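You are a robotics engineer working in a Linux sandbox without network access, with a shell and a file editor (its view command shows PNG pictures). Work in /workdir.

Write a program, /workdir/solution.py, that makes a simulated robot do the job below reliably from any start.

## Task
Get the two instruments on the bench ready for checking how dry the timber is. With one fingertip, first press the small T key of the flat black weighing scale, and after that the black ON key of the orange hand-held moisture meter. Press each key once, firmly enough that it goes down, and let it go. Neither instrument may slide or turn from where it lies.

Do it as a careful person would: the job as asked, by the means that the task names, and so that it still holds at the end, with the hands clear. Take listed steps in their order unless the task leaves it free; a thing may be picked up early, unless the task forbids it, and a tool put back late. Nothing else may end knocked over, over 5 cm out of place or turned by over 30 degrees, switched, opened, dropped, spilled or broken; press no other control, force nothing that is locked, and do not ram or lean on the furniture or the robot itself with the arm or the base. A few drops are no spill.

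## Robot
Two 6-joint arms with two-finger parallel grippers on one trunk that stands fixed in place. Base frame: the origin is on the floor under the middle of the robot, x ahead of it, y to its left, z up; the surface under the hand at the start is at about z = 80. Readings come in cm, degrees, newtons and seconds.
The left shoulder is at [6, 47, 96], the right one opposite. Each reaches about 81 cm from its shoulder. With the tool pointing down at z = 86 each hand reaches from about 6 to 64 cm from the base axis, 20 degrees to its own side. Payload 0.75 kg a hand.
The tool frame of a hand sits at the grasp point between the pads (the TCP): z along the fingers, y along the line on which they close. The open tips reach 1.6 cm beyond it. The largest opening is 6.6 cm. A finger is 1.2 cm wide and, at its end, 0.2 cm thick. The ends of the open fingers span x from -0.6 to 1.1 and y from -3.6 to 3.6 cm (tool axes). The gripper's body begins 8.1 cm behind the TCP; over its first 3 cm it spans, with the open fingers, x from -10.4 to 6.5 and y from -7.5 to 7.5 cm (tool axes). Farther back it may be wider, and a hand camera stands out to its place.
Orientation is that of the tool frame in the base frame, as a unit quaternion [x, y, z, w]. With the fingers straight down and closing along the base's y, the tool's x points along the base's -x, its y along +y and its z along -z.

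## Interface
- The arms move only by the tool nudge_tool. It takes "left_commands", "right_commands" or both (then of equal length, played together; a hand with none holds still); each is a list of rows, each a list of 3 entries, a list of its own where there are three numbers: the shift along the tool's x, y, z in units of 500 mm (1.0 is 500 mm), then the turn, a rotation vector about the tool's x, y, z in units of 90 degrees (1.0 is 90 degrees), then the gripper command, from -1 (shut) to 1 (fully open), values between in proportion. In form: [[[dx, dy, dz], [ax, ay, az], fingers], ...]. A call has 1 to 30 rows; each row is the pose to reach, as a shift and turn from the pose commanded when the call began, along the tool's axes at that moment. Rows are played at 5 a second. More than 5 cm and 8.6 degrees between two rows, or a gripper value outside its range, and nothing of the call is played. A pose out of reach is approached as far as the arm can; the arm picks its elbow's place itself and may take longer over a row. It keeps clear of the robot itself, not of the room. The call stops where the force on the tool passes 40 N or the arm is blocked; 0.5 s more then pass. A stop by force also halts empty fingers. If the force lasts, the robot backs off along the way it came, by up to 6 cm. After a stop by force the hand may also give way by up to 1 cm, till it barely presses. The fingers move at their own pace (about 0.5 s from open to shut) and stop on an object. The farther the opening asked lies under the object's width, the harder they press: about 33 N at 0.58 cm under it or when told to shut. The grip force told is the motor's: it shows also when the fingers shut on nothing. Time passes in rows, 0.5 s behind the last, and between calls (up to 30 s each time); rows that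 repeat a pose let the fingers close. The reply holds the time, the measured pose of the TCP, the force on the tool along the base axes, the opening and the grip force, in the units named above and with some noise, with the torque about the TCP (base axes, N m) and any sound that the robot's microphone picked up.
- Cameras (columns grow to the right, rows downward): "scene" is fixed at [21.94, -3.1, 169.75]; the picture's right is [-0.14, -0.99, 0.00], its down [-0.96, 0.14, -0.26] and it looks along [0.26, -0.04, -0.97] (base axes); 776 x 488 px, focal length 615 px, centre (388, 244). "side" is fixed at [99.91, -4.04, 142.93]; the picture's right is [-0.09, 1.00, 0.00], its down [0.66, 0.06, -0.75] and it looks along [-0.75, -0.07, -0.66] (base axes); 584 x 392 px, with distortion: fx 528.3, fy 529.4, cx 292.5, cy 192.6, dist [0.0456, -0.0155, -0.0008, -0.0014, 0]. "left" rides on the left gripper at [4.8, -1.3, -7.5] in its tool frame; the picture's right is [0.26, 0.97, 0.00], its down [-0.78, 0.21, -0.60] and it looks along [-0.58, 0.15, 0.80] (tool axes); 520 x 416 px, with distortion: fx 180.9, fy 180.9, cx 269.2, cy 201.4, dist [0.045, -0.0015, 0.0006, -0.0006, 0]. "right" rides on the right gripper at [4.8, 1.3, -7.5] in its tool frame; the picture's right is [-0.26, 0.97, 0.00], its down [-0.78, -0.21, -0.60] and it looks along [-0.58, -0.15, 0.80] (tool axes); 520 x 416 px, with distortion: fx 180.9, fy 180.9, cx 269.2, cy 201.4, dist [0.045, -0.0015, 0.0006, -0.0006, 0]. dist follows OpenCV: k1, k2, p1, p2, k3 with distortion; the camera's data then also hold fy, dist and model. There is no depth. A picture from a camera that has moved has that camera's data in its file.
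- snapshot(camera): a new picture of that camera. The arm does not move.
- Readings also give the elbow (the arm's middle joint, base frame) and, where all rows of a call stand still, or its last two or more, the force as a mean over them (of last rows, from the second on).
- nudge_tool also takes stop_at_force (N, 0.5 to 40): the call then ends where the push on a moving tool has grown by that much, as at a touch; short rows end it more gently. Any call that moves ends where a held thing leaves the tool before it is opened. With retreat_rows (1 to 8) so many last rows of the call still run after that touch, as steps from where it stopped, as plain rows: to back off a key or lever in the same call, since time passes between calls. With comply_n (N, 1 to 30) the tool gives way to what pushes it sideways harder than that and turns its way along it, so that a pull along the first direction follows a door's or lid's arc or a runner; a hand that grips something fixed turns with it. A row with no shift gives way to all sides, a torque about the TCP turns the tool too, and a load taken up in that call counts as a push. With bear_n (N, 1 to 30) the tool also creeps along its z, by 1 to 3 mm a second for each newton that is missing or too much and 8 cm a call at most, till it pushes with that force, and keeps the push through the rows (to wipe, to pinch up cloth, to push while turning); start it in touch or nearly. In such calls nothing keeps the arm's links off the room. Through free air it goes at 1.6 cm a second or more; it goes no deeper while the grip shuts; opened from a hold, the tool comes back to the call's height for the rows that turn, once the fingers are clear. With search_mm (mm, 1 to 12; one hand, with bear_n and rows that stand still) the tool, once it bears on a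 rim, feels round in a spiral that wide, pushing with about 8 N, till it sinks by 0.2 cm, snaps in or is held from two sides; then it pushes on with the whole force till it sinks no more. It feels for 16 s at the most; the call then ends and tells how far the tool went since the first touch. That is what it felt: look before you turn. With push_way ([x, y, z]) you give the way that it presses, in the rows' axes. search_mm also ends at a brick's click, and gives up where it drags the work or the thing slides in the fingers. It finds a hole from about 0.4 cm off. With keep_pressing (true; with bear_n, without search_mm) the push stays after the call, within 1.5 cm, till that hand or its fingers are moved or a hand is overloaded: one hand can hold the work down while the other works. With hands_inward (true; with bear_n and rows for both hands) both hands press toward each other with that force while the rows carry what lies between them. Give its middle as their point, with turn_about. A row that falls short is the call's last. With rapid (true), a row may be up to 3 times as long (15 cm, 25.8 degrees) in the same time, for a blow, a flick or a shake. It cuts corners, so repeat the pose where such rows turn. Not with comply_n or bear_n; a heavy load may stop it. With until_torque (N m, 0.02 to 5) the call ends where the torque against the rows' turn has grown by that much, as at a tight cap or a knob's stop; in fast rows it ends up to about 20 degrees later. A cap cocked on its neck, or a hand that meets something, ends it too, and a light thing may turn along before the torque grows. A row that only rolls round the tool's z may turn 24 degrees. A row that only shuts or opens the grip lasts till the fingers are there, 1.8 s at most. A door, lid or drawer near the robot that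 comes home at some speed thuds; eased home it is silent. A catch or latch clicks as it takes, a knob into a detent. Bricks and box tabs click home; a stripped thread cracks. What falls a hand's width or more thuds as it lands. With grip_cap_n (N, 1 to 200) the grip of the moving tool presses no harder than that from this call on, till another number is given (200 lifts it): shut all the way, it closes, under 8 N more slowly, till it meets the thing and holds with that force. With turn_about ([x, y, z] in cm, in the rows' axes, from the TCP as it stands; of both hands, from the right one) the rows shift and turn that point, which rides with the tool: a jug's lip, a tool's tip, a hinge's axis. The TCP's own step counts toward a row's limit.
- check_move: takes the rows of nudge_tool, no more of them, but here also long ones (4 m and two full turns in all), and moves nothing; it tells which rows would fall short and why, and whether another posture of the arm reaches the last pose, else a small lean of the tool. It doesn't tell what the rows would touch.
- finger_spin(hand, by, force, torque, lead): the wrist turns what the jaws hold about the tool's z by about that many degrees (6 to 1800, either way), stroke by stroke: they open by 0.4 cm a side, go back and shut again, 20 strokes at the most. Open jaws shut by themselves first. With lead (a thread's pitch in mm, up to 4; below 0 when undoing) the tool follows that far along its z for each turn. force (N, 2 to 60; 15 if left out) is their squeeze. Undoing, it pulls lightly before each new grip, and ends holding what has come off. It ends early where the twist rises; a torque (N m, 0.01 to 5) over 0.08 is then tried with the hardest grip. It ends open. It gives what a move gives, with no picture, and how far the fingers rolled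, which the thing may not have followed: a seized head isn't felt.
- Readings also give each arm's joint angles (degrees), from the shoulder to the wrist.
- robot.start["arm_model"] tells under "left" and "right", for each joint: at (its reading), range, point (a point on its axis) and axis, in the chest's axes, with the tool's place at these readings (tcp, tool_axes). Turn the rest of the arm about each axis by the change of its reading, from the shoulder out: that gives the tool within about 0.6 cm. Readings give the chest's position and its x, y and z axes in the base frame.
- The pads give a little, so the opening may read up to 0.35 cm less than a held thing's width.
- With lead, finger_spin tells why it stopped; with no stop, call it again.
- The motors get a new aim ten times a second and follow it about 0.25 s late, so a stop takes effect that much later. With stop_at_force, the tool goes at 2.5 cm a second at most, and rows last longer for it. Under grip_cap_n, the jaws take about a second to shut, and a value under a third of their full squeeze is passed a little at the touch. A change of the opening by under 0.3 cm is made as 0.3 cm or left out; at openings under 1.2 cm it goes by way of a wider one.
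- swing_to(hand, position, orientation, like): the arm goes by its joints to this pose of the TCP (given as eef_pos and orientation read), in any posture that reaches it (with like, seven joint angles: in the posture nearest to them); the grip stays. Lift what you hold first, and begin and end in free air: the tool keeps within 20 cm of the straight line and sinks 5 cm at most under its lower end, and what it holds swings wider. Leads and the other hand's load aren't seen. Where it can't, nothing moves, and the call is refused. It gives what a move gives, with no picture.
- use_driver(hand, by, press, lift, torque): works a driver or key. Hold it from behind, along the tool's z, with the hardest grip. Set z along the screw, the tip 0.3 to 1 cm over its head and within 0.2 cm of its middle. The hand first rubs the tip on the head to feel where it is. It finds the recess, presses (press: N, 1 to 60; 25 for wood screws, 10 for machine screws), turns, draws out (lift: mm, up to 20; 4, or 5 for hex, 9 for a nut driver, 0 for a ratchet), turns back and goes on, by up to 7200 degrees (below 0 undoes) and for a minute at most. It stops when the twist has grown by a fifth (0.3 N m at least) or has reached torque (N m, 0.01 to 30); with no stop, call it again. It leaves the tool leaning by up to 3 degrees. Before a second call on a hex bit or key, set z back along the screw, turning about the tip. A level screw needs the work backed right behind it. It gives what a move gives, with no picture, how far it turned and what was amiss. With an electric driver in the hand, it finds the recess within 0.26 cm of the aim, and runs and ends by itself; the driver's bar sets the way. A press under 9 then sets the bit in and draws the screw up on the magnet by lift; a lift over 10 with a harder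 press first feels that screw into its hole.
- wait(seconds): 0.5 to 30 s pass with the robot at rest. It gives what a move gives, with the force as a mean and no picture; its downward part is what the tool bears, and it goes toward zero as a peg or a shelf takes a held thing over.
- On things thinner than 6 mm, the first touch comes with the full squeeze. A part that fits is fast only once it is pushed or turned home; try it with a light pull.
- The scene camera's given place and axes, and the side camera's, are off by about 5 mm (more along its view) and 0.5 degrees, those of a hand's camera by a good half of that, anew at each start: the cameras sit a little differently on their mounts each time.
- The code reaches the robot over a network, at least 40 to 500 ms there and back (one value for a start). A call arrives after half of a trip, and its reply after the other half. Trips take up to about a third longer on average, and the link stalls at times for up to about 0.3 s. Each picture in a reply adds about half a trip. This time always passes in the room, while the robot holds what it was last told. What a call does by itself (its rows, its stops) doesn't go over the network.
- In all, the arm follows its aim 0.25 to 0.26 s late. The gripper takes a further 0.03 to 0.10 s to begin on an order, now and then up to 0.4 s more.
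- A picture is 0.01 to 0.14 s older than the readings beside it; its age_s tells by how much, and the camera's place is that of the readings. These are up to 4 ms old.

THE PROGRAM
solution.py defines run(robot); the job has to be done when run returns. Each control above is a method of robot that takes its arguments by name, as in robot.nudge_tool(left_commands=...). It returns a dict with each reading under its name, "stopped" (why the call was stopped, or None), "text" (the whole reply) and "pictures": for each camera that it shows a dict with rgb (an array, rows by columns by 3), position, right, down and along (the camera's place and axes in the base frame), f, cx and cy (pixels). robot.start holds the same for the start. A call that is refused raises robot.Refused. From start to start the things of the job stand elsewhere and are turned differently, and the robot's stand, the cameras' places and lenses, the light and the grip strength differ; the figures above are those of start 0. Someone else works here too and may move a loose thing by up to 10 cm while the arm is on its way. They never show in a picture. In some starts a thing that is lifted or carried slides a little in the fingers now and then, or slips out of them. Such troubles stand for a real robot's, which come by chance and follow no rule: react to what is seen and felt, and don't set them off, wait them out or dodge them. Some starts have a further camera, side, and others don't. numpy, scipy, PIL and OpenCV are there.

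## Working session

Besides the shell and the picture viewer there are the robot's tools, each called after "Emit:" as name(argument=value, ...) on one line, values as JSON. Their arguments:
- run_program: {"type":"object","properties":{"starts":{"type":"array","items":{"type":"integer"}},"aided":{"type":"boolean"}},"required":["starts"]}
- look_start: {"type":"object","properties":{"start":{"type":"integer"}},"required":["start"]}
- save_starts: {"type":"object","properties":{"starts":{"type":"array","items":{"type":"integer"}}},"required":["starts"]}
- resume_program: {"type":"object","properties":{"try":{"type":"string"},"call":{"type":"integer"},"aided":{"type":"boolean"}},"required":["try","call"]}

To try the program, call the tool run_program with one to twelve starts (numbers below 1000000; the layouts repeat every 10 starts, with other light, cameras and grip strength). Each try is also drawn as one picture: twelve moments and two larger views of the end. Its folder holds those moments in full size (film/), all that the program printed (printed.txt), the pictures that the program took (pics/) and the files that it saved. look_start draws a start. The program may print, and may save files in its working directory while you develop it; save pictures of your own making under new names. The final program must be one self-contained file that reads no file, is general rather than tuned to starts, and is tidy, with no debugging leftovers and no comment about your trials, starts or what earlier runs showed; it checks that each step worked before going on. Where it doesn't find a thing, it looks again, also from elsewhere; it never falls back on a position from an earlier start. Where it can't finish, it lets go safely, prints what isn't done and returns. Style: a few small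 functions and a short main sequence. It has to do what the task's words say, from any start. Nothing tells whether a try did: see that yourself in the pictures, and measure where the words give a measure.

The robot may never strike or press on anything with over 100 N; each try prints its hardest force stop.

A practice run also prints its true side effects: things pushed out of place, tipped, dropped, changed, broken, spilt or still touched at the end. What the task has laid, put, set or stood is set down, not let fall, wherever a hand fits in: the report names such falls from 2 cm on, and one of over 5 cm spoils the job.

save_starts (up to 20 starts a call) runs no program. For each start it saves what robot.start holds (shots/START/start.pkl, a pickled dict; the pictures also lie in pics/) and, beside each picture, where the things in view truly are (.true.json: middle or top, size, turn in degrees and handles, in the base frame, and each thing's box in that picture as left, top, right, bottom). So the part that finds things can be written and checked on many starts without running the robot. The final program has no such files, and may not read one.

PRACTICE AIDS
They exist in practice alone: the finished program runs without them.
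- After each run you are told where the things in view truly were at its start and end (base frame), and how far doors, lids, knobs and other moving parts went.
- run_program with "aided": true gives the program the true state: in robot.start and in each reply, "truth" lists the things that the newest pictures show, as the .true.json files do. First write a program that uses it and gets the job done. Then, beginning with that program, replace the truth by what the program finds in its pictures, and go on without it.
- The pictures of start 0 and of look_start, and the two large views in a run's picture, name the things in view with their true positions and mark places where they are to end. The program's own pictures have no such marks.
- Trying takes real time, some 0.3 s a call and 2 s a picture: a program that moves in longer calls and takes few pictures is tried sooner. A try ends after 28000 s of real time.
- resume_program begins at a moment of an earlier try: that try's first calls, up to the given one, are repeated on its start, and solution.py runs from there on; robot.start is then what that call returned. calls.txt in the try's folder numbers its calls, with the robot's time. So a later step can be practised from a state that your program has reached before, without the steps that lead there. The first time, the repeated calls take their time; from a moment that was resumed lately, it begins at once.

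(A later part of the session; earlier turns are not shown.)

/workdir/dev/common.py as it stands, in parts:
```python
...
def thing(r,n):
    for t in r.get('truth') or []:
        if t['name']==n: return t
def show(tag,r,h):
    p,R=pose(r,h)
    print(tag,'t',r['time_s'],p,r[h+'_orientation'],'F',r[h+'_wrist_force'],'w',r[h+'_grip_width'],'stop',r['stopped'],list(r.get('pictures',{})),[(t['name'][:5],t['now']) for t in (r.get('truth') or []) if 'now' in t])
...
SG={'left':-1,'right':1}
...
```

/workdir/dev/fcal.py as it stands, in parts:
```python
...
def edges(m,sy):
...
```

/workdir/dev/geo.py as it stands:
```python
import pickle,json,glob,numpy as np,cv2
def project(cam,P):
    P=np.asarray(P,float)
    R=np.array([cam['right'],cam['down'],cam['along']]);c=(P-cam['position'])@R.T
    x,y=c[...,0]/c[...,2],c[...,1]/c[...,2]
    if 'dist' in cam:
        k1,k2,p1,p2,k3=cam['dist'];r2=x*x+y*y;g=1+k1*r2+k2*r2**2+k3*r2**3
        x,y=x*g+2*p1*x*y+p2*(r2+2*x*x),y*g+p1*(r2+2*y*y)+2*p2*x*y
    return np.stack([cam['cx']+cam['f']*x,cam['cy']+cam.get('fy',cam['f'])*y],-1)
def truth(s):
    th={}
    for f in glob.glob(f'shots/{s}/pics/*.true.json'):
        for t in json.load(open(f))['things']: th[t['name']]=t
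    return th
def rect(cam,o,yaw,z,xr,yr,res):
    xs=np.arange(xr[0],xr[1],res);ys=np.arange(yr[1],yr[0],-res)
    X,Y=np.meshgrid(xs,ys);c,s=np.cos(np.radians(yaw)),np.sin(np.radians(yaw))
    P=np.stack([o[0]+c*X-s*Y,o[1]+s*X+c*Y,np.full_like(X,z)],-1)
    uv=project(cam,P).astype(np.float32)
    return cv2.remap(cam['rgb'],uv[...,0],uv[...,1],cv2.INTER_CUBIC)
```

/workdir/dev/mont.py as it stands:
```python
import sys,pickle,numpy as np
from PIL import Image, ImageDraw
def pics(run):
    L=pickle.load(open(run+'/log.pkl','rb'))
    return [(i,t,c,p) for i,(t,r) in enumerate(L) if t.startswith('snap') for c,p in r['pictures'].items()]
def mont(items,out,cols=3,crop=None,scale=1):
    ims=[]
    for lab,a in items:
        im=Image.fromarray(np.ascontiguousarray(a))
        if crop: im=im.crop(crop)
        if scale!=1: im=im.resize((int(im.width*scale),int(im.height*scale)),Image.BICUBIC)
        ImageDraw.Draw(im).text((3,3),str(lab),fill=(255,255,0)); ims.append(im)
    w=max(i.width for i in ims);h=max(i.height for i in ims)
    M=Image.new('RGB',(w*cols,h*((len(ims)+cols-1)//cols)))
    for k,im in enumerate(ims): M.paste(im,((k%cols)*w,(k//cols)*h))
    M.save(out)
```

```bash
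cd /workdir; cat > dev/vision.py <<'E'
from dataclasses import dataclass

import cv2
import numpy as np
from scipy.optimize import least_squares
from scipy.spatial.transform import Rotation

UP = np.array([0.0, 0.0, 1.0])

# ---------------------------------------------------------------- shapes
# An edge is a table of rows: point, tangent, and the mix of R, G, B that is
# higher on its left than on its right.

LIGHT, DARK = (0.33, 0.34, 0.33), (-0.33, -0.34, -0.33)
NOT_WOOD, ORANGE, NOT_ORANGE = (-1.0, 0.0, 0.5), (1.0, -1.0, 0.0), (-0.5, 0.0, 0.5)


def edge(corners, colour, spacing, margin=0.0):
    rows = []
    for a, b in zip(np.array(corners[:-1], float), np.array(corners[1:], float)):
        length = np.linalg.norm(b - a)
        span = length - 2 * margin
        count = max(1, round(span / spacing))
        for along in margin + span * (np.arange(count) + 0.5) / count:
            rows.append([*(a + (b - a) * along / length), *((b - a) / length), *colour])
    return np.array(rows)


def box(x0, x1, y0, y1, z, radius=0.0):
    """The corners of a closed, counter-clockwise rectangle with rounded corners."""
    centres = [(x1 - radius, y1 - radius), (x0 + radius, y1 - radius),
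               (x0 + radius, y0 + radius), (x1 - radius, y0 + radius)]
    corners = [(x + radius * np.cos(a), y + radius * np.sin(a), z)
               for k, (x, y) in enumerate(centres)
               for a in np.radians(90 * k + np.linspace(0, 90, 10 if radius else 1))]
    corners = [c for c, after in zip(corners, corners[1:] + corners[:1]) if not np.allclose(c, after)]
    return corners + corners[:1]


@dataclass
class Instrument:
    """Its look from above, in cm from the middle of its key's top."""
    name: str
    key_height: float  # over the bench
    window: tuple      # the part of it that is searched for: x0, x1, y0, y1
    paint: list        # (corners, RGB), in the order of painting
    edges: dict


def make_scale():
    body, display = box(-14, 3, -2.4, 19.6, -0.35, 2.0), box(-8.5, -2.5, -1.25, 1.25, -0.27)
    stem, bar = box(-0.11, 0.11, -0.5, 0.3, 0), box(-0.4, 0.4, 0.28, 0.48, 0)
    paint = [(body, (42, 40, 42)), (display, (160, 178, 160)), (box(-7, -4.1, -0.6, 0.9, 0), (105, 118, 105)),
             (stem, (235, 235, 235)), (bar, (235, 235, 235))]
    letter = [edge(line, LIGHT, 0.08, 0.1) for line in (stem[1:3], stem[3:], bar[:2])]
    return Instrument("scale", 2.1, (-10.5, 4.2, -3.6, 3.5), paint,
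                      {"key": np.vstack(letter), "display": edge(display, LIGHT, 0.2, 0.15),
                       "body": edge(body, NOT_WOOD, 0.6)})


def make_meter():
    body, display = box(-2.05, 8.8, -2.4, 2.4, -0.45, 0.6), box(4.55, 6.4, -1.65, 1.65, -0.18)
    key = box(-0.92, 0.92, -0.92, 0.92, -0.15, 0.92)
    paint = [(box(8, 9.8, -2, 2, 0), (42, 40, 42)), (body, (222, 108, 36)),
             (display, (168, 186, 170)), (key, (70, 70, 75))]
    return Instrument("meter", 2.4, (-3.2, 10.5, -3.6, 3.6), paint,
                      {"key": edge(key, NOT_ORANGE, 0.2), "display": edge(display, NOT_ORANGE, 0.2, 0.15),
                       "body": edge(body[9:30], ORANGE, 0.4)})


def make_finger(side):
    """The three edges that outline an open finger's end in its hand's camera (tool axes)."""
    corners = np.array([(1.4, 4.12, -0.4), (1.0, 3.3, 1.6), (-0.03, 3.3, 1.6), (-0.37, 3.3, -0.4)])
    corners = (corners * (1, side, 1))[::side]
    return [edge(corners[k:k + 2], DARK, 0.1, 0.2) for k in range(3)]


SCALE, METER = make_scale(), make_meter()
FINGERS = [make_finger(1), make_finger(-1)]

# ---------------------------------------------------------------- seeing


def project(picture, points):
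    axes = np.array([picture["right"], picture["down"], picture["along"]])
    seen = (points - picture["position"]) @ axes.T
    depth = np.maximum(seen[..., 2], 0.3 * np.hypot(seen[..., 0], seen[..., 1]) + 1e-6)
    x, y = seen[..., 0] / depth, seen[..., 1] / depth
    k1, k2, p1, p2, k3 = picture.get("dist", np.zeros(5))
    r2 = x * x + y * y
    gain = 1 + k1 * r2 + k2 * r2 ** 2 + k3 * r2 ** 3
    x, y = (x * gain + 2 * p1 * x * y + p2 * (r2 + 2 * x * x),
            y * gain + 2 * p2 * x * y + p1 * (r2 + 2 * y * y))
    return np.stack([picture["cx"] + picture["f"] * x, picture["cy"] + picture.get("fy", picture["f"]) * y], -1)


def sample(picture, pixels):
    smooth = cv2.GaussianBlur(picture["rgb"].astype(np.float32), (0, 0), 0.6)
    return cv2.remap(smooth, pixels.astype(np.float32), None, cv2.INTER_LINEAR, borderValue=(128, 128, 128))


def in_picture(picture, rows):
    """The pixels of an edge's points, and the unit vectors to their left."""
    pixels = project(picture, rows[:, :3])
    ahead = project(picture, rows[:, :3] + 0.01 * rows[:, 3:6]) - pixels
    return pixels, ahead[:, ::-1] * (1, -1) / np.linalg.norm(ahead, axis=1, keepdims=True)


def trace(picture, rows, reach):
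    """Looks across an edge for its step in colour: where it is, the way across, and if it is clear."""
    pixels, left = in_picture(picture, rows)
    across = np.arange(-reach - 1, reach + 1.01, 0.25)
    level = np.einsum("nsc,nc->ns", sample(picture, pixels[:, None] + across[:, None] * left[:, None]), rows[:, 6:])
    step = level[:, 8:] - level[:, :-8]
    offset = across[4:-4][step.argmax(1)]
    return pixels + offset[:, None] * left, left, (step.max(1) > 12) & (abs(offset) < reach)


def fit_edges(picture, place, guess, spread, usable):
    """Moves the edges place(values) onto the picture's; gives the values and which points agree."""
    values = guess
    for reach in (7, 5, 3, 2):
        found, left, clear = trace(picture, place(values), reach)

        def misses(trial):
            return np.sum((project(picture, place(trial)[:, :3]) - found) * left, 1)

        def costs(trial):
            off = misses(trial)[clear & usable] / (reach / 4)
            return np.r_[np.sign(off) * np.sqrt(np.log1p(off ** 2)) / 2, (trial - guess) / spread]

        values = least_squares(costs, values, x_scale=spread, max_nfev=20).x
    return values, clear & (abs(misses(values)) < 1.2)


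def calibrate(picture):
    """How far a hand camera (in tool axes) sits from its given place, by its view of the fingertips."""
    rows = np.vstack([part for finger in FINGERS for part in finger])

    def place(offset):
        return rows - np.r_[offset, np.zeros(6)]

    def contrast(offset):
        pixels, left = in_picture(picture, place(offset))
        step = np.diff(sample(picture, np.stack([pixels + 2 * left, pixels - 2 * left])).mean(2), axis=0)
        return np.clip(step, -40, 40).sum()

    steps = np.linspace(-1, 1, 11)
    guess = max((a * picture["right"] + b * picture["down"] for a in steps for b in steps), key=contrast)
    offset, agree = fit_edges(picture, place, guess, np.full(3, 0.5), True)
    return offset, min(half.mean() for half in np.split(agree, 2))


def unhidden(picture, pixels):
    """Which of the pixels are in the picture and not behind a finger."""
    size = np.array(picture["rgb"].shape[1::-1])
    free = np.all((pixels > 4) & (pixels < size - 5), -1)
    for finger in picture.get("fingers", []):
        free &= np.any([(pixels - point) @ left < -4 for point, left in finger], 0)
    return free


def features(rgb):
    red, green, blue = np.moveaxis(rgb.astype(np.float32), -1, 0)
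    return np.dstack([green, 3 * (red - green), 2 * (green - blue)])


def candidates(picture, thing, centre, radius, cell=0.25, count=4):
    """The places (x, y, z, yaw) round centre where a plan view of the picture looks most like the thing."""
    x0, x1, y0, y1 = thing.window
    drawing = np.full((round((y1 - y0) / cell) * 8, round((x1 - x0) / cell) * 8, 3), (200, 172, 135), np.uint8)
    for corners, colour in thing.paint:
        cv2.fillPoly(drawing, [np.int32((np.array(corners)[:, :2] - (x0, y0)) * 8 / cell)], colour)
    template = features(cv2.resize(drawing, None, fx=1 / 8, fy=1 / 8, interpolation=cv2.INTER_AREA))
    steps = np.arange(-radius - 11, radius + 11, cell)
    grid = np.dstack([*np.meshgrid(steps, steps), np.zeros((len(steps),) * 2)])
    peaks = []
    for yaw in np.radians(np.arange(0, 360, 6)):
        turn = Rotation.from_rotvec(yaw * UP).as_matrix()
        plan = features(sample(picture, project(picture, centre + grid @ turn.T)))
        _, score, _, (column, row) = cv2.minMaxLoc(cv2.matchTemplate(plan, template, cv2.TM_CCOEFF_NORMED))
        peaks.append((score, *(centre + turn @ (grid[row, column] - (x0 + cell / 2, y0 + cell / 2, 0))), yaw))
    chosen = []
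    for score, *place in sorted(peaks, reverse=True):
        if all(np.hypot(*np.subtract(place, other)[:2]) > 1.5 for other in chosen):
            chosen.append(np.array([*place,score]))
            chosen[-1]=chosen[-1][:4]; SCORES.append(score)
    return chosen[:count]
SCORES=[]

def placed(rows, pose, pivot):
    """An edge as the camera's data show it. A pose is the key's x, y, z, the thing's yaw, and
    the small tilt about x and y, round pivot, by which the camera's data are off."""
    tilt = Rotation.from_rotvec([*pose[4:], 0]).as_matrix()
    turn = tilt @ Rotation.from_rotvec(pose[3] * UP).as_matrix()
    return np.hstack([rows[:, :3] @ turn.T + pivot + tilt @ (pose[:3] - pivot), rows[:, 3:6] @ turn.T, rows[:, 6:]])


def fit_pose(picture, thing, guess, spread):
    """The thing's pose near guess, and for each of its parts the points that agree and those in view."""
    pivot = picture.get("tip", guess[:3])
    rows = np.vstack(list(thing.edges.values()))
    part = np.array([name for name, points in thing.edges.items() for _ in points])
    start = placed(rows, guess, pivot)
    far_side = np.sum(np.cross(start[:, 3:6], UP) * (picture["position"] - start[:, :3]), 1) < 0
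    usable = unhidden(picture, project(picture, start[:, :3])) & ((part != "body") | far_side)
    pose, agree = fit_edges(picture, lambda values: placed(rows, values, pivot), guess, spread, usable)
    return pose, {name: (agree[usable & (part == name)].sum(), (usable & (part == name)).sum(), (part==name).sum()) for name in thing.edges}
E
cat > dev/t1.py <<'E'
import sys,time; sys.path.insert(0,'dev')
import vision as V
from vision import *
from geo import truth
import pickle
np.set_printoptions(precision=2,suppress=True,linewidth=170)
for s in range(20):
    d=pickle.load(open(f'shots/{s}/start.pkl','rb'));th=truth(s)
    for T,n,k in((SCALE,'kitchen scale','kitchen scale tare button'),(METER,'moisture meter','meter power button')):
        V.SCORES.clear();t=time.time()
        pic=d['pictures']['scene'];C=candidates(pic,T,np.array([42,0,80+T.key_height]),32);t1=time.time()-t
        out=[]
        for c,sc in zip(C,V.SCORES):
            pose,q=fit_pose(pic,T,np.r_[c,0,0],np.array([.5,.5,.5,.1,.02,.02]))
            e=pose[:3]-th[k]['handles'][0]
            out.append('%.2f e%.1f q%s'%(sc,np.hypot(*e[:2]),'/'.join('%d'%(100*a/max(b,1)) for a,b,_ in q.values())))
        print(s,T.name,'%.1f'%t1,' | '.join(out[:3]))
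E
python3 dev/t1.py
```

```text
0 scale 1.8 0.80 e19.4 q0/26/82 | 0.79 e16.5 q0/0/45 | 0.77 e0.4 q100/96/90
0 meter 1.8 0.93 e0.1 q100/100/100 | 0.52 e5.6 q58/39/0 | 0.51 e2.3 q0/52/26
1 scale 1.7 0.84 e0.6 q100/100/100 | 0.79 e17.1 q0/0/27 | 0.77 e11.2 q0/0/57
1 meter 1.7 0.94 e0.7 q100/100/100 | 0.54 e6.1 q38/36/57 | 0.50 e3.2 q0/36/19
2 scale 1.9 0.88 e0.5 q100/100/100 | 0.79 e19.7 q0/0/100 | 0.76 e16.0 q0/0/40
2 meter 1.9 0.84 e0.6 q100/100/100 | 0.63 e5.0 q66/47/12 | 0.49 e3.6 q25/36/0
3 scale 1.9 0.93 e0.2 q100/100/100 | 0.81 e20.3 q0/0/100 | 0.79 e16.4 q0/0/60
3 meter 1.9 0.76 e0.3 q83/82/25 | 0.52 e2.2 q0/34/100 | 0.40 e3.9 q22/21/0
4 scale 1.9 0.85 e1.0 q100/100/62 | 0.74 e10.7 q0/0/41 | 0.67 e5.5 q0/20/20
4 meter 1.9 0.92 e1.0 q100/100/100 | 0.51 e4.6 q66/45/0 | 0.51 e2.4 q0/47/27
5 scale 1.9 0.94 e0.7 q100/100/100 | 0.80 e15.8 q0/0/53 | 0.80 e19.7 q0/0/100
5 meter 1.8 0.91 e0.2 q77/100/78 | 0.56 e5.6 q36/28/23 | 0.50 e1.6 q0/52/22
6 scale 1.9 0.83 e1.1 q100/100/100 | 0.78 e19.3 q0/0/100 | 0.76 e15.6 q0/0/24
6 meter 1.9 0.89 e1.0 q100/100/95 | 0.55 e5.2 q61/36/0 | 0.52 e2.6 q0/60/25
7 scale 1.9 0.90 e1.0 q100/100/100 | 0.80 e21.0 q0/0/100 | 0.77 e12.7 q0/0/40
7 meter 1.8 0.93 e1.1 q100/100/100 | 0.51 e5.3 q33/19/92 | 0.50 e1.3 q0/41/36
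8 scale 1.8 0.89 e1.7 q100/100/90 | 0.80 e18.8 q0/0/90 | 0.72 e14.9 q0/0/48
8 meter 1.8 0.74 e1.8 q100/60/80 | 0.52 e3.9 q0/17/62 | 0.42 e0.4 q0/32/40
9 scale 1.8 0.81 e1.3 q100/100/98 | 0.80 e21.4 q0/0/100 | 0.76 e17.8 q0/0/25
9 meter 1.9 0.87 e1.5 q100/100/100 | 0.59 e4.8 q41/26/59 | 0.50 e0.8 q0/80/33
10 scale 1.9 0.80 e1.0 q100/100/100 | 0.77 e16.2 q0/0/56 | 0.75 e20.8 q0/0/100
10 meter 1.9 0.84 e1.1 q100/100/100 | 0.51 e6.2 q33/28/92 | 0.49 e1.9 q0/36/43
11 scale 1.9 0.84 e0.5 q100/100/91 | 0.81 e20.0 q0/0/92 | 0.79 e16.1 q0/0/41
11 meter 1.9 0.73 e0.5 q100/100/100 | 0.58 e5.4 q69/36/45 | 0.43 e4.0 q27/32/15
12 scale 1.9 0.70 e0.2 q100/98/61 | 0.66 e13.5 q16/0/30 | 0.66 e16.5 q0/0/31
12 meter 1.9 0.75 e0.0 q100/78/38 | 0.48 e5.4 q66/41/3 | 0.46 e3.1 q27/34/0
13 scale 1.9 0.94 e0.7 q100/100/100 | 0.81 e20.6 q0/0/100 | 0.77 e11.1 q0/0/29
13 meter 1.9 0.90 e0.8 q100/100/65 | 0.54 e4.7 q33/19/78 | 0.51 e2.0 q0/56/62
14 scale 1.9 0.95 e1.4 q100/100/64 | 0.75 e10.3 q0/0/25 | 0.66 e1.4 q100/100/63
14 meter 1.9 0.87 e1.5 q100/100/100 | 0.51 e2.8 q30/47/19 | 0.51 e4.2 q63/47/0
15 scale 1.9 0.82 e0.2 q100/100/85 | 0.82 e20.5 q0/0/85 | 0.76 e11.3 q0/0/28
15 meter 1.9 0.80 e0.2 q100/100/100 | 0.50 e2.6 q0/39/66 | 0.48 e5.3 q36/19/44
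16 scale 1.9 0.82 e21.6 q0/0/84 | 0.80 e17.4 q0/0/53 | 0.77 e12.8 q0/0/13
16 meter 1.9 0.64 e1.3 q100/39/52 | 0.44 e2.4 q0/32/41 | 0.43 e5.7 q0/19/54
17 scale 1.9 0.91 e0.5 q100/100/97 | 0.77 e16.2 q0/0/23 | 0.75 e11.8 q0/0/50
17 meter 1.8 0.91 e0.4 q100/100/100 | 0.53 e5.7 q36/17/56 | 0.51 e3.0 q0/39/19
18 scale 1.9 0.89 e0.4 q100/100/85 | 0.80 e19.9 q0/0/87 | 0.76 e11.8 q0/0/4
18 meter 1.9 0.88 e0.8 q100/100/66 | 0.63 e4.6 q36/17/59 | 0.46 e3.1 q22/39/0
19 scale 1.9 0.82 e1.6 q100/100/97 | 0.77 e17.9 q0/0/1 | 0.77 e22.0 q0/0/100
19 meter 1.9 0.88 e1.8 q100/100/83 | 0.58 e6.2 q33/17/55 | 0.50 e0.7 q0/50/0
```

```bash
cd /workdir; python3 - <<'E'
import re
s=open('dev/vision.py').read()
old=s[s.index("    steps = np.arange(-radius - 11"):s.index("    chosen = []")]
new='''    steps = np.arange(-round((radius + 11) / cell), round((radius + 11) / cell) + 1) * cell
    grid = np.dstack([*np.meshgrid(steps, steps), np.zeros((len(steps),) * 2)])
    plan = features(sample(picture, project(picture, centre + grid)))
    peaks = []
    for yaw in range(0, 360, 6):
        turned = cv2.warpAffine(plan, cv2.getRotationMatrix2D(((len(steps) - 1) / 2,) * 2, yaw, 1), plan.shape[:2],
                                borderMode=cv2.BORDER_REPLICATE)
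        _, score, _, (column, row) = cv2.minMaxLoc(cv2.matchTemplate(turned, template, cv2.TM_CCOEFF_NORMED))
        key = grid[row, column] - (x0 + cell / 2, y0 + cell / 2, 0)
        peaks.append((score, *(centre + Rotation.from_euler("z", yaw, True).apply(key)), np.radians(yaw)))
'''
open('dev/vision.py','w').write(s.replace(old,new))
E
cat > dev/t2.py <<'E'
import sys,time; sys.path.insert(0,'dev')
import vision as V
from vision import *
from geo import truth
import pickle
D=[(pickle.load(open(f'shots/{s}/start.pkl','rb')),truth(s)) for s in range(20)]
for win in [(-10.5,2.5,-2.2,3),(-10.5,3.3,-2.7,3),(-10,2,-2,2)]:
    SCALE.window=win;out=[];t=time.time()
    for d,th in D:
        V.SCORES.clear()
        C=candidates(d['pictures']['scene'],SCALE,np.array([42,0,82.1]),32,count=10)
        e=[np.hypot(*(c[:2]-th['kitchen scale tare button']['centre'][:2])) for c in C]
        good=max([s for s,x in zip(V.SCORES,e) if x<2.5],default=0);bad=max([s for s,x in zip(V.SCORES,e) if x>=2.5],default=0)
        out.append('%d/%d'%(100*good,100*bad))
    print(win,' '.join(out),(time.time()-t)/20)
E
python3 dev/t2.py
```

```text
(-10.5, 2.5, -2.2, 3) 93/74 92/65 92/77 93/77 93/77 92/66 94/72 89/78 94/79 92/72 91/76 92/73 87/68 92/78 93/74 92/72 91/82 90/69 92/76 89/69 1.1577663540840148
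(-10.5, 3.3, -2.7, 3) 84/57 85/55 85/60 90/59 88/58 90/57 88/56 86/59 89/61 87/56 87/60 89/59 78/53 89/61 91/55 87/60 81/63 85/53 88/59 84/57 1.215423345565796
(-10, 2, -2, 2) 93/89 91/90 90/88 92/91 93/90 90/90 94/91 89/88 93/92 89/88 90/88 89/89 85/82 90/88 93/91 91/88 90/89 88/88 93/91 90/88 1.1100002884864808
```

```bash
cd /workdir; sed -i 's/(-10.5, 4.2, -3.6, 3.5)/(-10.5, 3.3, -2.7, 3.0)/' dev/vision.py; cat > dev/t3.py <<'E'
import sys,time; sys.path.insert(0,'dev')
import vision as V
from vision import *
from common import pose as rpose,SG,thing
import pickle
np.set_printoptions(precision=2,suppress=True,linewidth=170)
def toolcam(r,h,pic):
    p,R=rpose(r,h);R=R.inv();c=dict(pic);c['position']=R.apply(pic['position']-p)
    for k in('right','down','along'):c[k]=R.apply(pic[k])
    return c
def views(run):
    L=pickle.load(open(run+'/log.pkl','rb'))
    h=[t[5:] for t,r in L if t in('snap_left','snap_right')][0]
    tc=toolcam(L[0][1],h,L[0][1]['pictures'][h])
    tc['rgb']=np.max([r['pictures'][h]['rgb'] for t,r in L[:8] if h in r.get('pictures',{})],0)
    off,q=calibrate(tc);tc['position']=tc['position']+off
    print(run,h,'calib',off,'%.2f'%q)
    A=np.array([tc[k] for k in('right','down','along')]);tipc=A@(np.array([.48,-SG[h]*3.42,1.6])-tc['position'])
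    fingers=[[tuple(x[0] for x in in_picture(tc,part)) for part in f] for f in FINGERS]
    for i,(t,r) in enumerate(L):
        if t!='snap_'+h: last=r if h+'_eef_pos' in r else last;continue
        pic=dict(r['pictures'][h]);pic['tip']=pic['position']+tipc@np.array([pic[k] for k in('right','down','along')]);pic['fingers']=fingers
        K=[thing(L[2][1],n)['handles'][0] for n in('kitchen scale tare button','meter power button')]
        j=int(np.argmin([np.linalg.norm((pic['tip']-k)[:2]) for k in K]))
        yaw=thing(L[2][1],('kitchen scale','moisture meter')[j])['yaw']
        yield i,pic,(SCALE,METER)[j],np.array(K[j]),yaw,last,h
if __name__=='__main__':
  for run in sys.argv[1:]:
    prev=None
    for i,pic,T,key,yaw,last,h in views(run):
        if T is not prev:
            V.SCORES.clear();C=candidates(pic,T,key,8);guess=np.r_[C[0],0,0];sp=np.array([1,1,.7,.1,.06,.06]);print(np.array(V.SCORES[:3]));prev=T
        pose,q=fit_pose(pic,T,guess,sp);guess=pose;sp=np.array([.4,.4,.4,.04,.03,.03])
        print('  ',i,T.name,'tip-key true',pic['tip']-key,'err',pose[:3]-key,'yaw %.1f'%((np.degrees(pose[3])-yaw+180)%360-180),'tilt',np.degrees(pose[4:]).round(1),' '.join('%d/%d'%v[:2] for v in q.values()))
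E
python3 dev/t3.py runs/005_start0 runs/005_start14 runs/004_start8
```

```text
runs/005_start0 right calib [-0.03  0.17 -0.45] 1.00
[0.81 0.59 0.5 ]
   4 scale tip-key true [-3.98 -1.29 12.04] err [-0.24 -0.59 -0.87] yaw -0.4 tilt [0.5 2.8] 24/24 78/78 67/69
   6 scale tip-key true [-1.25 -0.01  6.51] err [-0.18 -0.73 -0.77] yaw -0.2 tilt [2.  3.1] 24/24 78/78 54/54
   8 scale tip-key true [0.56 0.83 3.48] err [-0.15 -0.62 -0.81] yaw -0.6 tilt [1.9 4. ] 12/12 78/78 38/38
   10 scale tip-key true [0.74 0.93 2.91] err [-0.15 -0.58 -0.79] yaw -0.5 tilt [1.7 4. ] 10/10 78/78 36/36
   12 scale tip-key true [0.4  0.74 2.41] err [-0.17 -0.62 -0.82] yaw -0.7 tilt [1.9 4. ] 6/6 78/78 35/36
   14 scale tip-key true [-0.06  0.56  0.46] err [-0.22 -0.58 -0.77] yaw -1.0 tilt [1.5 4. ] 0/0 68/68 33/34
   25 scale tip-key true [-0.34  0.33 -0.82] err [-0.25 -0.51 -0.67] yaw -0.6 tilt [1.6 3.6] 0/0 59/59 33/33
   33 scale tip-key true [-3.62 -1.23 11.92] err [-0.12 -0.66 -0.99] yaw -0.3 tilt [0.8 3.5] 24/24 78/78 68/69
[0.82 0.5  0.48]
   35 meter tip-key true [-2.96 -3.09 12.87] err [ 1.11 -1.57 -1.27] yaw 0.6 tilt [1.7 4.7] 36/36 46/46 48/48
   37 meter tip-key true [-0.85 -0.13  6.76] err [ 0.88 -1.32 -1.01] yaw 0.6 tilt [2.7 5.1] 26/26 21/21 11/11
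   39 meter tip-key true [0.05 0.94 3.44] err [ 0.7  -1.03 -0.83] yaw 0.8 tilt [3.2 5.4] 9/9 9/9 7/7
   41 meter tip-key true [0.17 1.1  3.24] err [ 0.68 -1.04 -0.78] yaw 1.0 tilt [3.4 5.4] 11/12 10/11 7/7
   43 meter tip-key true [0.18 0.72 2.55] err [ 0.64 -1.02 -0.8 ] yaw 1.1 tilt [3.9 5.2] 10/10 9/9 8/8
   45 meter tip-key true [0.03 0.39 0.66] err [ 0.5  -0.87 -0.9 ] yaw 1.0 tilt [3.7 5.7] 0/0 0/0 26/26
   60 meter tip-key true [-0.1   0.31 -1.17] err [ 0.29 -0.57 -0.62] yaw 1.4 tilt [3.3 6.6] 13/13 0/0 30/30
   68 meter tip-key true [-2.47 -2.66 12.16] err [ 0.4  -0.82 -1.01] yaw 1.1 tilt [1.9 6.4] 0/36 20/46 11/49
runs/005_start14 left calib [-0.16  0.57  0.21] 1.00
[0.89 0.61 0.55]
   4 scale tip-key true [-2.59  3.15 12.54] err [ 0.16 -0.92  0.22] yaw -1.8 tilt [ 0.7 -1. ] 24/24 78/78 45/45
   6 scale tip-key true [-1.07  0.17  7.5 ] err [ 0.04 -0.88  0.34] yaw -1.8 tilt [ 0.9 -0.7] 24/24 78/78 49/49
   8 scale tip-key true [ 0.13 -1.46  4.62] err [-0.04 -0.82  0.25] yaw -1.7 tilt [ 0.8 -0.8] 24/24 75/78 38/38
   10 scale tip-key true [-0.04 -1.17  3.18] err [-0.11 -0.83  0.27] yaw -1.9 tilt [ 0.7 -0.7] 18/18 72/78 38/38
   12 scale tip-key true [-0.04 -1.01  3.11] err [-0.12 -0.82  0.29] yaw -1.9 tilt [ 0.7 -0.8] 22/22 74/78 39/39
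   14 scale tip-key true [-0.12 -0.88  2.25] err [-0.18 -0.83  0.29] yaw -1.9 tilt [ 0.7 -0.9] 12/12 73/78 39/39
   28 scale tip-key true [-0.22 -0.7   0.22] err [-0.2  -0.87  0.24] yaw -2.4 tilt [ 0.3 -0.7] 3/3 77/78 39/39
   36 scale tip-key true [-2.4   2.79 12.88] err [ 0.02 -0.88  0.18] yaw -1.8 tilt [ 0.7 -1.7] 24/24 78/78 45/45
[0.91 0.55 0.49]
   38 meter tip-key true [-2.98  1.52 12.99] err [ 1.56 -0.49  0.38] yaw -2.9 tilt [0.9 3. ] 36/36 46/46 42/48
   40 meter tip-key true [-0.96  0.13  8.35] err [ 1.27 -0.56  0.29] yaw -3.0 tilt [1.4 4. ] 36/36 46/46 47/50
   42 meter tip-key true [ 1.11 -1.62  4.37] err [ 0.87 -0.53  0.11] yaw -2.8 tilt [1.8 3.9] 24/24 46/46 31/42
   44 meter tip-key true [ 1.03 -1.57  3.74] err [ 0.78 -0.53  0.03] yaw -3.0 tilt [1.4 3.4] 22/22 46/46 34/40
   46 meter tip-key true [ 0.62 -1.26  3.22] err [ 0.71 -0.54  0.1 ] yaw -3.1 tilt [1.3 3.4] 25/25 46/46 34/42
   48 meter tip-key true [ 0.27 -1.01  1.3 ] err [ 0.49 -0.63  0.25] yaw -2.7 tilt [2.7 3.9] 22/22 46/46 36/36
   57 meter tip-key true [-0.03 -0.79  0.12] err [ 0.27 -0.57  0.21] yaw -2.3 tilt [2.8 2.9] 21/21 44/46 37/37
   65 meter tip-key true [-3.08  1.39 12.63] err [ 1.02 -0.71  0.35] yaw -2.4 tilt [1.9 1.3] 32/36 42/46 44/49
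runs/004_start8 left calib [ 0.38 -0.01 -0.25] 1.00
[0.88 0.62 0.48]
   4 scale tip-key true [-1.54  3.85 11.6 ] err [-0.2  -1.09 -0.15] yaw -3.5 tilt [ 3.1 -5.3] 24/24 78/78 37/37
   6 scale tip-key true [-0.29  0.61  6.93] err [-0.2  -1.   -0.22] yaw -3.4 tilt [ 4.1 -6.1] 24/24 73/73 27/27
   8 scale tip-key true [-0.02 -0.38  3.97] err [-0.15 -0.79 -0.43] yaw -3.4 tilt [ 3.3 -6.7] 24/24 58/58 26/26
   10 scale tip-key true [-0.08 -0.55  2.83] err [-0.09 -0.63 -0.52] yaw -3.6 tilt [ 1.4 -6.1] 19/19 56/56 52/53
   12 scale tip-key true [ 0.12 -0.33  1.19] err [-0.16 -0.63 -0.49] yaw -3.8 tilt [ 1.2 -6.3] 14/14 52/52 54/54
   14 scale tip-key true [ 0.04 -0.22  0.48] err [-0.16 -0.63 -0.48] yaw -3.8 tilt [ 1.3 -6.2] 8/8 52/52 53/53
   29 scale tip-key true [ 0.25 -0.6  -0.38] err [-0.15 -0.65 -0.46] yaw -3.9 tilt [ 1.2 -6.1] 0/1 46/46 49/49
   32 scale tip-key true [-1.86  3.77 10.17] err [-0.39 -0.79 -0.33] yaw -3.5 tilt [ 1.8 -6.1] 24/24 78/78 42/42
[0.93 0.55 0.48]
   34 meter tip-key true [-2.72  2.67 12.42] err [ 1.43 -0.23 -0.28] yaw -5.7 tilt [2.5 0.2] 36/36 46/46 7/7
   36 meter tip-key true [-0.84  1.06  7.56] err [ 1.13 -0.15 -0.51] yaw -6.0 tilt [3.2 0.3] 36/36 44/44 15/15
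   38 meter tip-key true [ 0.01 -0.03  3.63] err [ 0.77 -0.01 -0.64] yaw -6.1 tilt [ 3.4 -1. ] 36/36 34/34 12/13
   40 meter tip-key true [ 0.46 -0.66  2.76] err [ 0.69  0.09 -0.87] yaw -6.2 tilt [ 3.8 -2.4] 25/25 26/26 13/13
   42 meter tip-key true [ 0.03 -0.19  0.99] err [ 0.58  0.1  -0.78] yaw -6.2 tilt [ 3.1 -3.1] 23/23 33/33 10/11
   44 meter tip-key true [-0.06 -0.1   0.41] err [ 0.55  0.12 -0.82] yaw -6.4 tilt [ 2.9 -3.6] 21/21 34/34 10/11
   54 meter tip-key true [ 0.21 -0.41 -0.44] err [ 0.75 -0.16 -0.77] yaw -6.1 tilt [ 2.9 -4.1] 16/16 32/32 10/10
   57 meter tip-key true [-3.16  3.09 11.42] err [ 0.33 -0.11 -0.78] yaw -7.6 tilt [ 3.9 -2.9] 36/36 46/46 6/7
```

```bash
cd /workdir; cat > dev/ba.py <<'E'
import sys; sys.path.insert(0,'dev')
from t3 import *
from scipy.sparse import lil_matrix
from mont import mont
def scale_edges(m):
    dx0,dx1,dy0,dy1,dz,bx1,by0,bz,br,sw,bt,bx0=m
    def ln(a,b,n,c):
        a,b=np.array(a,float),np.array(b,float);k=np.linspace(.1,.9,n)[:,None];t=(b-a)/np.linalg.norm(b-a)
        return np.hstack([a+(b-a)*k,np.tile(np.r_[t,c],(n,1))])
    d=box(dx0,dx1,dy0,dy1,dz);b=box(bx0,bx1,by0,19.6,bz,br)
    disp=np.vstack([ln(d[k],d[k+1],(24,12)[k%2],LIGHT) for k in range(4)])
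    body=np.vstack([ln(b[k],b[k+1],20 if k%10==9 else 1,NOT_WOOD) for k in range(40)])
    key=np.vstack([ln((-sw,.2,0),(-sw,-.45,0),8,LIGHT),ln((sw,-.45,0),(sw,.2,0),8,LIGHT),ln((.35,bt,0),(-.35,bt,0),8,LIGHT)])
    return dict(key=key,display=disp,body=body)
def meter_edges(m):
    dx0,dx1,dy,dz,kr,kz,bx0,by,bz,br,dyc=m
    def ln(a,b,n,c):
        a,b=np.array(a,float),np.array(b,float);k=(np.linspace(.1,.9,n) if n>1 else np.array([.5]))[:,None];t=(b-a)/np.linalg.norm(b-a)
        return np.hstack([a+(b-a)*k,np.tile(np.r_[t,c],(n,1))])
    d=box(dx0,dx1,dyc-dy,dyc+dy,dz);b=box(bx0,8.8,-by,by,bz,br);a=np.radians(np.arange(0,360,10))
    disp=np.vstack([ln(d[k],d[k+1],(9,16)[k%2],NOT_ORANGE) for k in range(4)])
    body=np.vstack([ln(b[k],b[k+1],(22,9,22)[k//10] if k%10==9 else 1,ORANGE) for k in range(9,30)])
    key=np.c_[kr*np.cos(a),kr*np.sin(a),a*0+kz,-np.sin(a),np.cos(a),a*0,np.tile(NOT_ORANGE,(36,1))]
    return dict(key=key,display=disp,body=body)
runs=sys.argv[1:];data={'scale':[],'meter':[]};show=[]
for run in runs:
    prev=None
    for i,pic,T,key,yaw,last,h in views(run):
        if T is not prev:
            guess=np.r_[candidates(pic,T,key,8)[0],0,0];sp=np.array([1,1,.7,.1,.06,.06]);prev=T;grp=(run,T.name);z=99
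        zz=pic['tip'][2]-key[2]
        if zz>z+1 or zz<0.3: z=-99;continue
        z=zz
        pose,q=fit_pose(pic,T,guess,sp);guess=pose;sp=np.array([.4,.4,.4,.04,.03,.03])
        data[T.name].append((grp,pic,pose))
for name,fn,m0,sg,names in(('scale',scale_edges,[-8.5,-2.5,-1.25,1.25,-.27,3,-2.4,-.35,2,.11,.48,-14],[.3,.3,.3,.3,.2,.02,.02,.3,.3,.1,.2,.02],'dx0,dx1,dy0,dy1,dz,bx1,by0,bz,br,sw,bt,bx0'),
                  ('meter',meter_edges,[4.55,6.4,1.65,-.18,.92,-.15,-2.05,2.4,-.45,.6,0],[.3,.3,.3,.02,.2,.2,.3,.1,.4,.3,.001],'dx0,dx1,dy,dz,kr,kz,bx0,by,bz,br,dyc')):
    D=data[name];m0=np.array(m0,float);m=m0.copy();poses=np.array([d[2] for d in D]);M=len(m)
    for reach in(3,2.5,2):
        E=fn(m);rows=np.vstack(list(E.values()));part=np.array([n for n,p in E.items() for _ in p]);obs=[]
        for (g,pic,_),ps in zip(D,poses):
            st=placed(rows,ps,pic['tip']);f,l,c=trace(pic,st,reach)
            far=np.sum(np.cross(st[:,3:6],UP)*(pic['position']-st[:,:3]),1)<0
            obs.append((f,l,c&unhidden(pic,project(pic,st[:,:3]))&((part!='body')|far)))
        links=[k for k in range(len(D)-1) if D[k][0]==D[k+1][0]]
        def res(x):
            rows=np.vstack(list(fn(x[:M]).values()));P=x[M:].reshape(-1,6)
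            r=np.concatenate([np.sum((project(d[1],placed(rows,p,d[1]['tip'])[:,:3])-f)*l,1)*c for d,p,(f,l,c) in zip(D,P,obs)])/.5
            r=np.sign(r)*np.sqrt(np.log1p(r*r))/2
            return np.r_[r,np.concatenate([(P[k+1]-P[k])/[.06,.06,.06,.01,.012,.012] for k in links]),(x[:M]-m0)/sg]
        N=len(rows);S=lil_matrix((N*len(D)+6*len(links)+M,M+6*len(D)),dtype=int);S[:N*len(D),:M]=1;S[-M:,:M]=1
        for k in range(len(D)):S[k*N:(k+1)*N,M+6*k:M+6*k+6]=1
        for j,k in enumerate(links):S[N*len(D)+6*j:N*len(D)+6*j+6,M+6*k:M+6*k+12]=1
        sol=least_squares(res,np.r_[m,poses.ravel()],jac_sparsity=S,x_scale='jac',max_nfev=25,tr_options=dict(atol=1e-10,btol=1e-10,maxiter=2000))
        m=sol.x[:M];poses=sol.x[M:].reshape(-1,6)
        print(name,len(D),'%.1f'%sol.cost,' '.join('%s=%.3f'%a for a in zip(names.split(','),m)))
    for g in dict.fromkeys(d[0] for d in D):
        P=poses[[d[0]==g for d in D]];print('   drift',(P[-1]-P[0])[:3],np.degrees((P[-1]-P[0])[3:]),'tilt',np.degrees(P[-1][4:]))
    for k in (1,2,10,17,23,30):
        g,pic,_=D[k];xs=np.arange(-9,4,.025) if name=='scale' else np.arange(-3,10,.025);X,Y=np.meshgrid(xs,np.arange(3.2,-3.2,-.025))
        R=np.zeros((X.size,9));R[:,0]=X.ravel();R[:,1]=Y.ravel();R[:,2]=-.1
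        show.append((name,sample(pic,project(pic,placed(R,poses[k],pic['tip'])[:,:3]).reshape(*X.shape,2)).astype(np.uint8)))
mont(show,'m.png',3)
E
time python3 dev/ba.py runs/004_start* runs/005_start*
```

```text
runs/004_start0 right calib [-0.03  0.17 -0.45] 1.00
runs/004_start5 left calib [ 0.16  0.23 -0.14] 1.00
runs/004_start8 left calib [ 0.38 -0.01 -0.25] 1.00
runs/005_start0 right calib [-0.03  0.17 -0.45] 1.00
runs/005_start14 left calib [-0.16  0.57  0.21] 1.00
runs/005_start29 right calib [ 0.34 -0.19 -0.13] 1.00
scale 35 105.1 dx0=-8.533 dx1=-2.477 dy0=-1.249 dy1=1.206 dz=-0.296 bx1=3.013 by0=-2.398 bz=-0.451 br=2.079 sw=0.121 bt=0.475 bx0=-13.990
scale 35 107.7 dx0=-8.534 dx1=-2.477 dy0=-1.250 dy1=1.204 dz=-0.292 bx1=3.012 by0=-2.398 bz=-0.442 br=2.084 sw=0.122 bt=0.474 bx0=-13.991
scale 35 107.2 dx0=-8.532 dx1=-2.476 dy0=-1.250 dy1=1.204 dz=-0.294 bx1=3.011 by0=-2.398 bz=-0.446 br=2.084 sw=0.122 bt=0.474 bx0=-13.991
   drift [-0.06 -0.02  0.03] [-0.37 -0.01  0.24] tilt [-0.06  3.52]
   drift [-0.16 -0.02  0.02] [-0.51 -0.08  0.11] tilt [ 1.94 -2.6 ]
   drift [-0.07  0.01  0.02] [-0.39  0.37 -0.73] tilt [ 1.23 -5.83]
   drift [-0.07 -0.04  0.05] [-0.28 -0.11  0.3 ] tilt [-0.18  3.54]
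   drift [-0.02  0.04  0.02] [-0.24  0.   -0.14] tilt [ 0.71 -2.67]
   drift [-0.07 -0.02  0.07] [-0.19 -0.33  0.14] tilt [-0.64  1.34]
meter 36 64.0 dx0=4.478 dx1=6.287 dy=1.603 dz=-0.180 kr=0.891 kz=-0.076 bx0=-2.246 by=2.351 bz=-0.741 br=0.726 dyc=0.000
meter 36 61.5 dx0=4.478 dx1=6.289 dy=1.605 dz=-0.180 kr=0.891 kz=-0.060 bx0=-2.264 by=2.354 bz=-0.753 br=0.697 dyc=0.000
meter 36 61.3 dx0=4.480 dx1=6.290 dy=1.604 dz=-0.180 kr=0.891 kz=-0.070 bx0=-2.261 by=2.355 bz=-0.757 br=0.692 dyc=0.000
   drift [ 0.02 -0.06  0.03] [-0.18 -0.45 -0.3 ] tilt [-2.29  2.11]
   drift [-0.07 -0.05 -0.01] [-0.52 -0.04  0.14] tilt [ 3.12 -2.  ]
   drift [-0.07 -0.02 -0.02] [-0.65  0.07  0.11] tilt [ 1.73 -3.36]
   drift [ 0.02 -0.07  0.02] [ 0.   -0.3  -0.25] tilt [-2.32  2.09]
   drift [-0.05 -0.1  -0.01] [-0.4   0.36  0.11] tilt [ 1.44 -1.57]
   drift [ 0.01 -0.05  0.02] [ 0.15 -0.82 -0.74] tilt [-2.39 -0.34]
real	0m18.819s
user	0m17.725s
sys	0m1.249s
```

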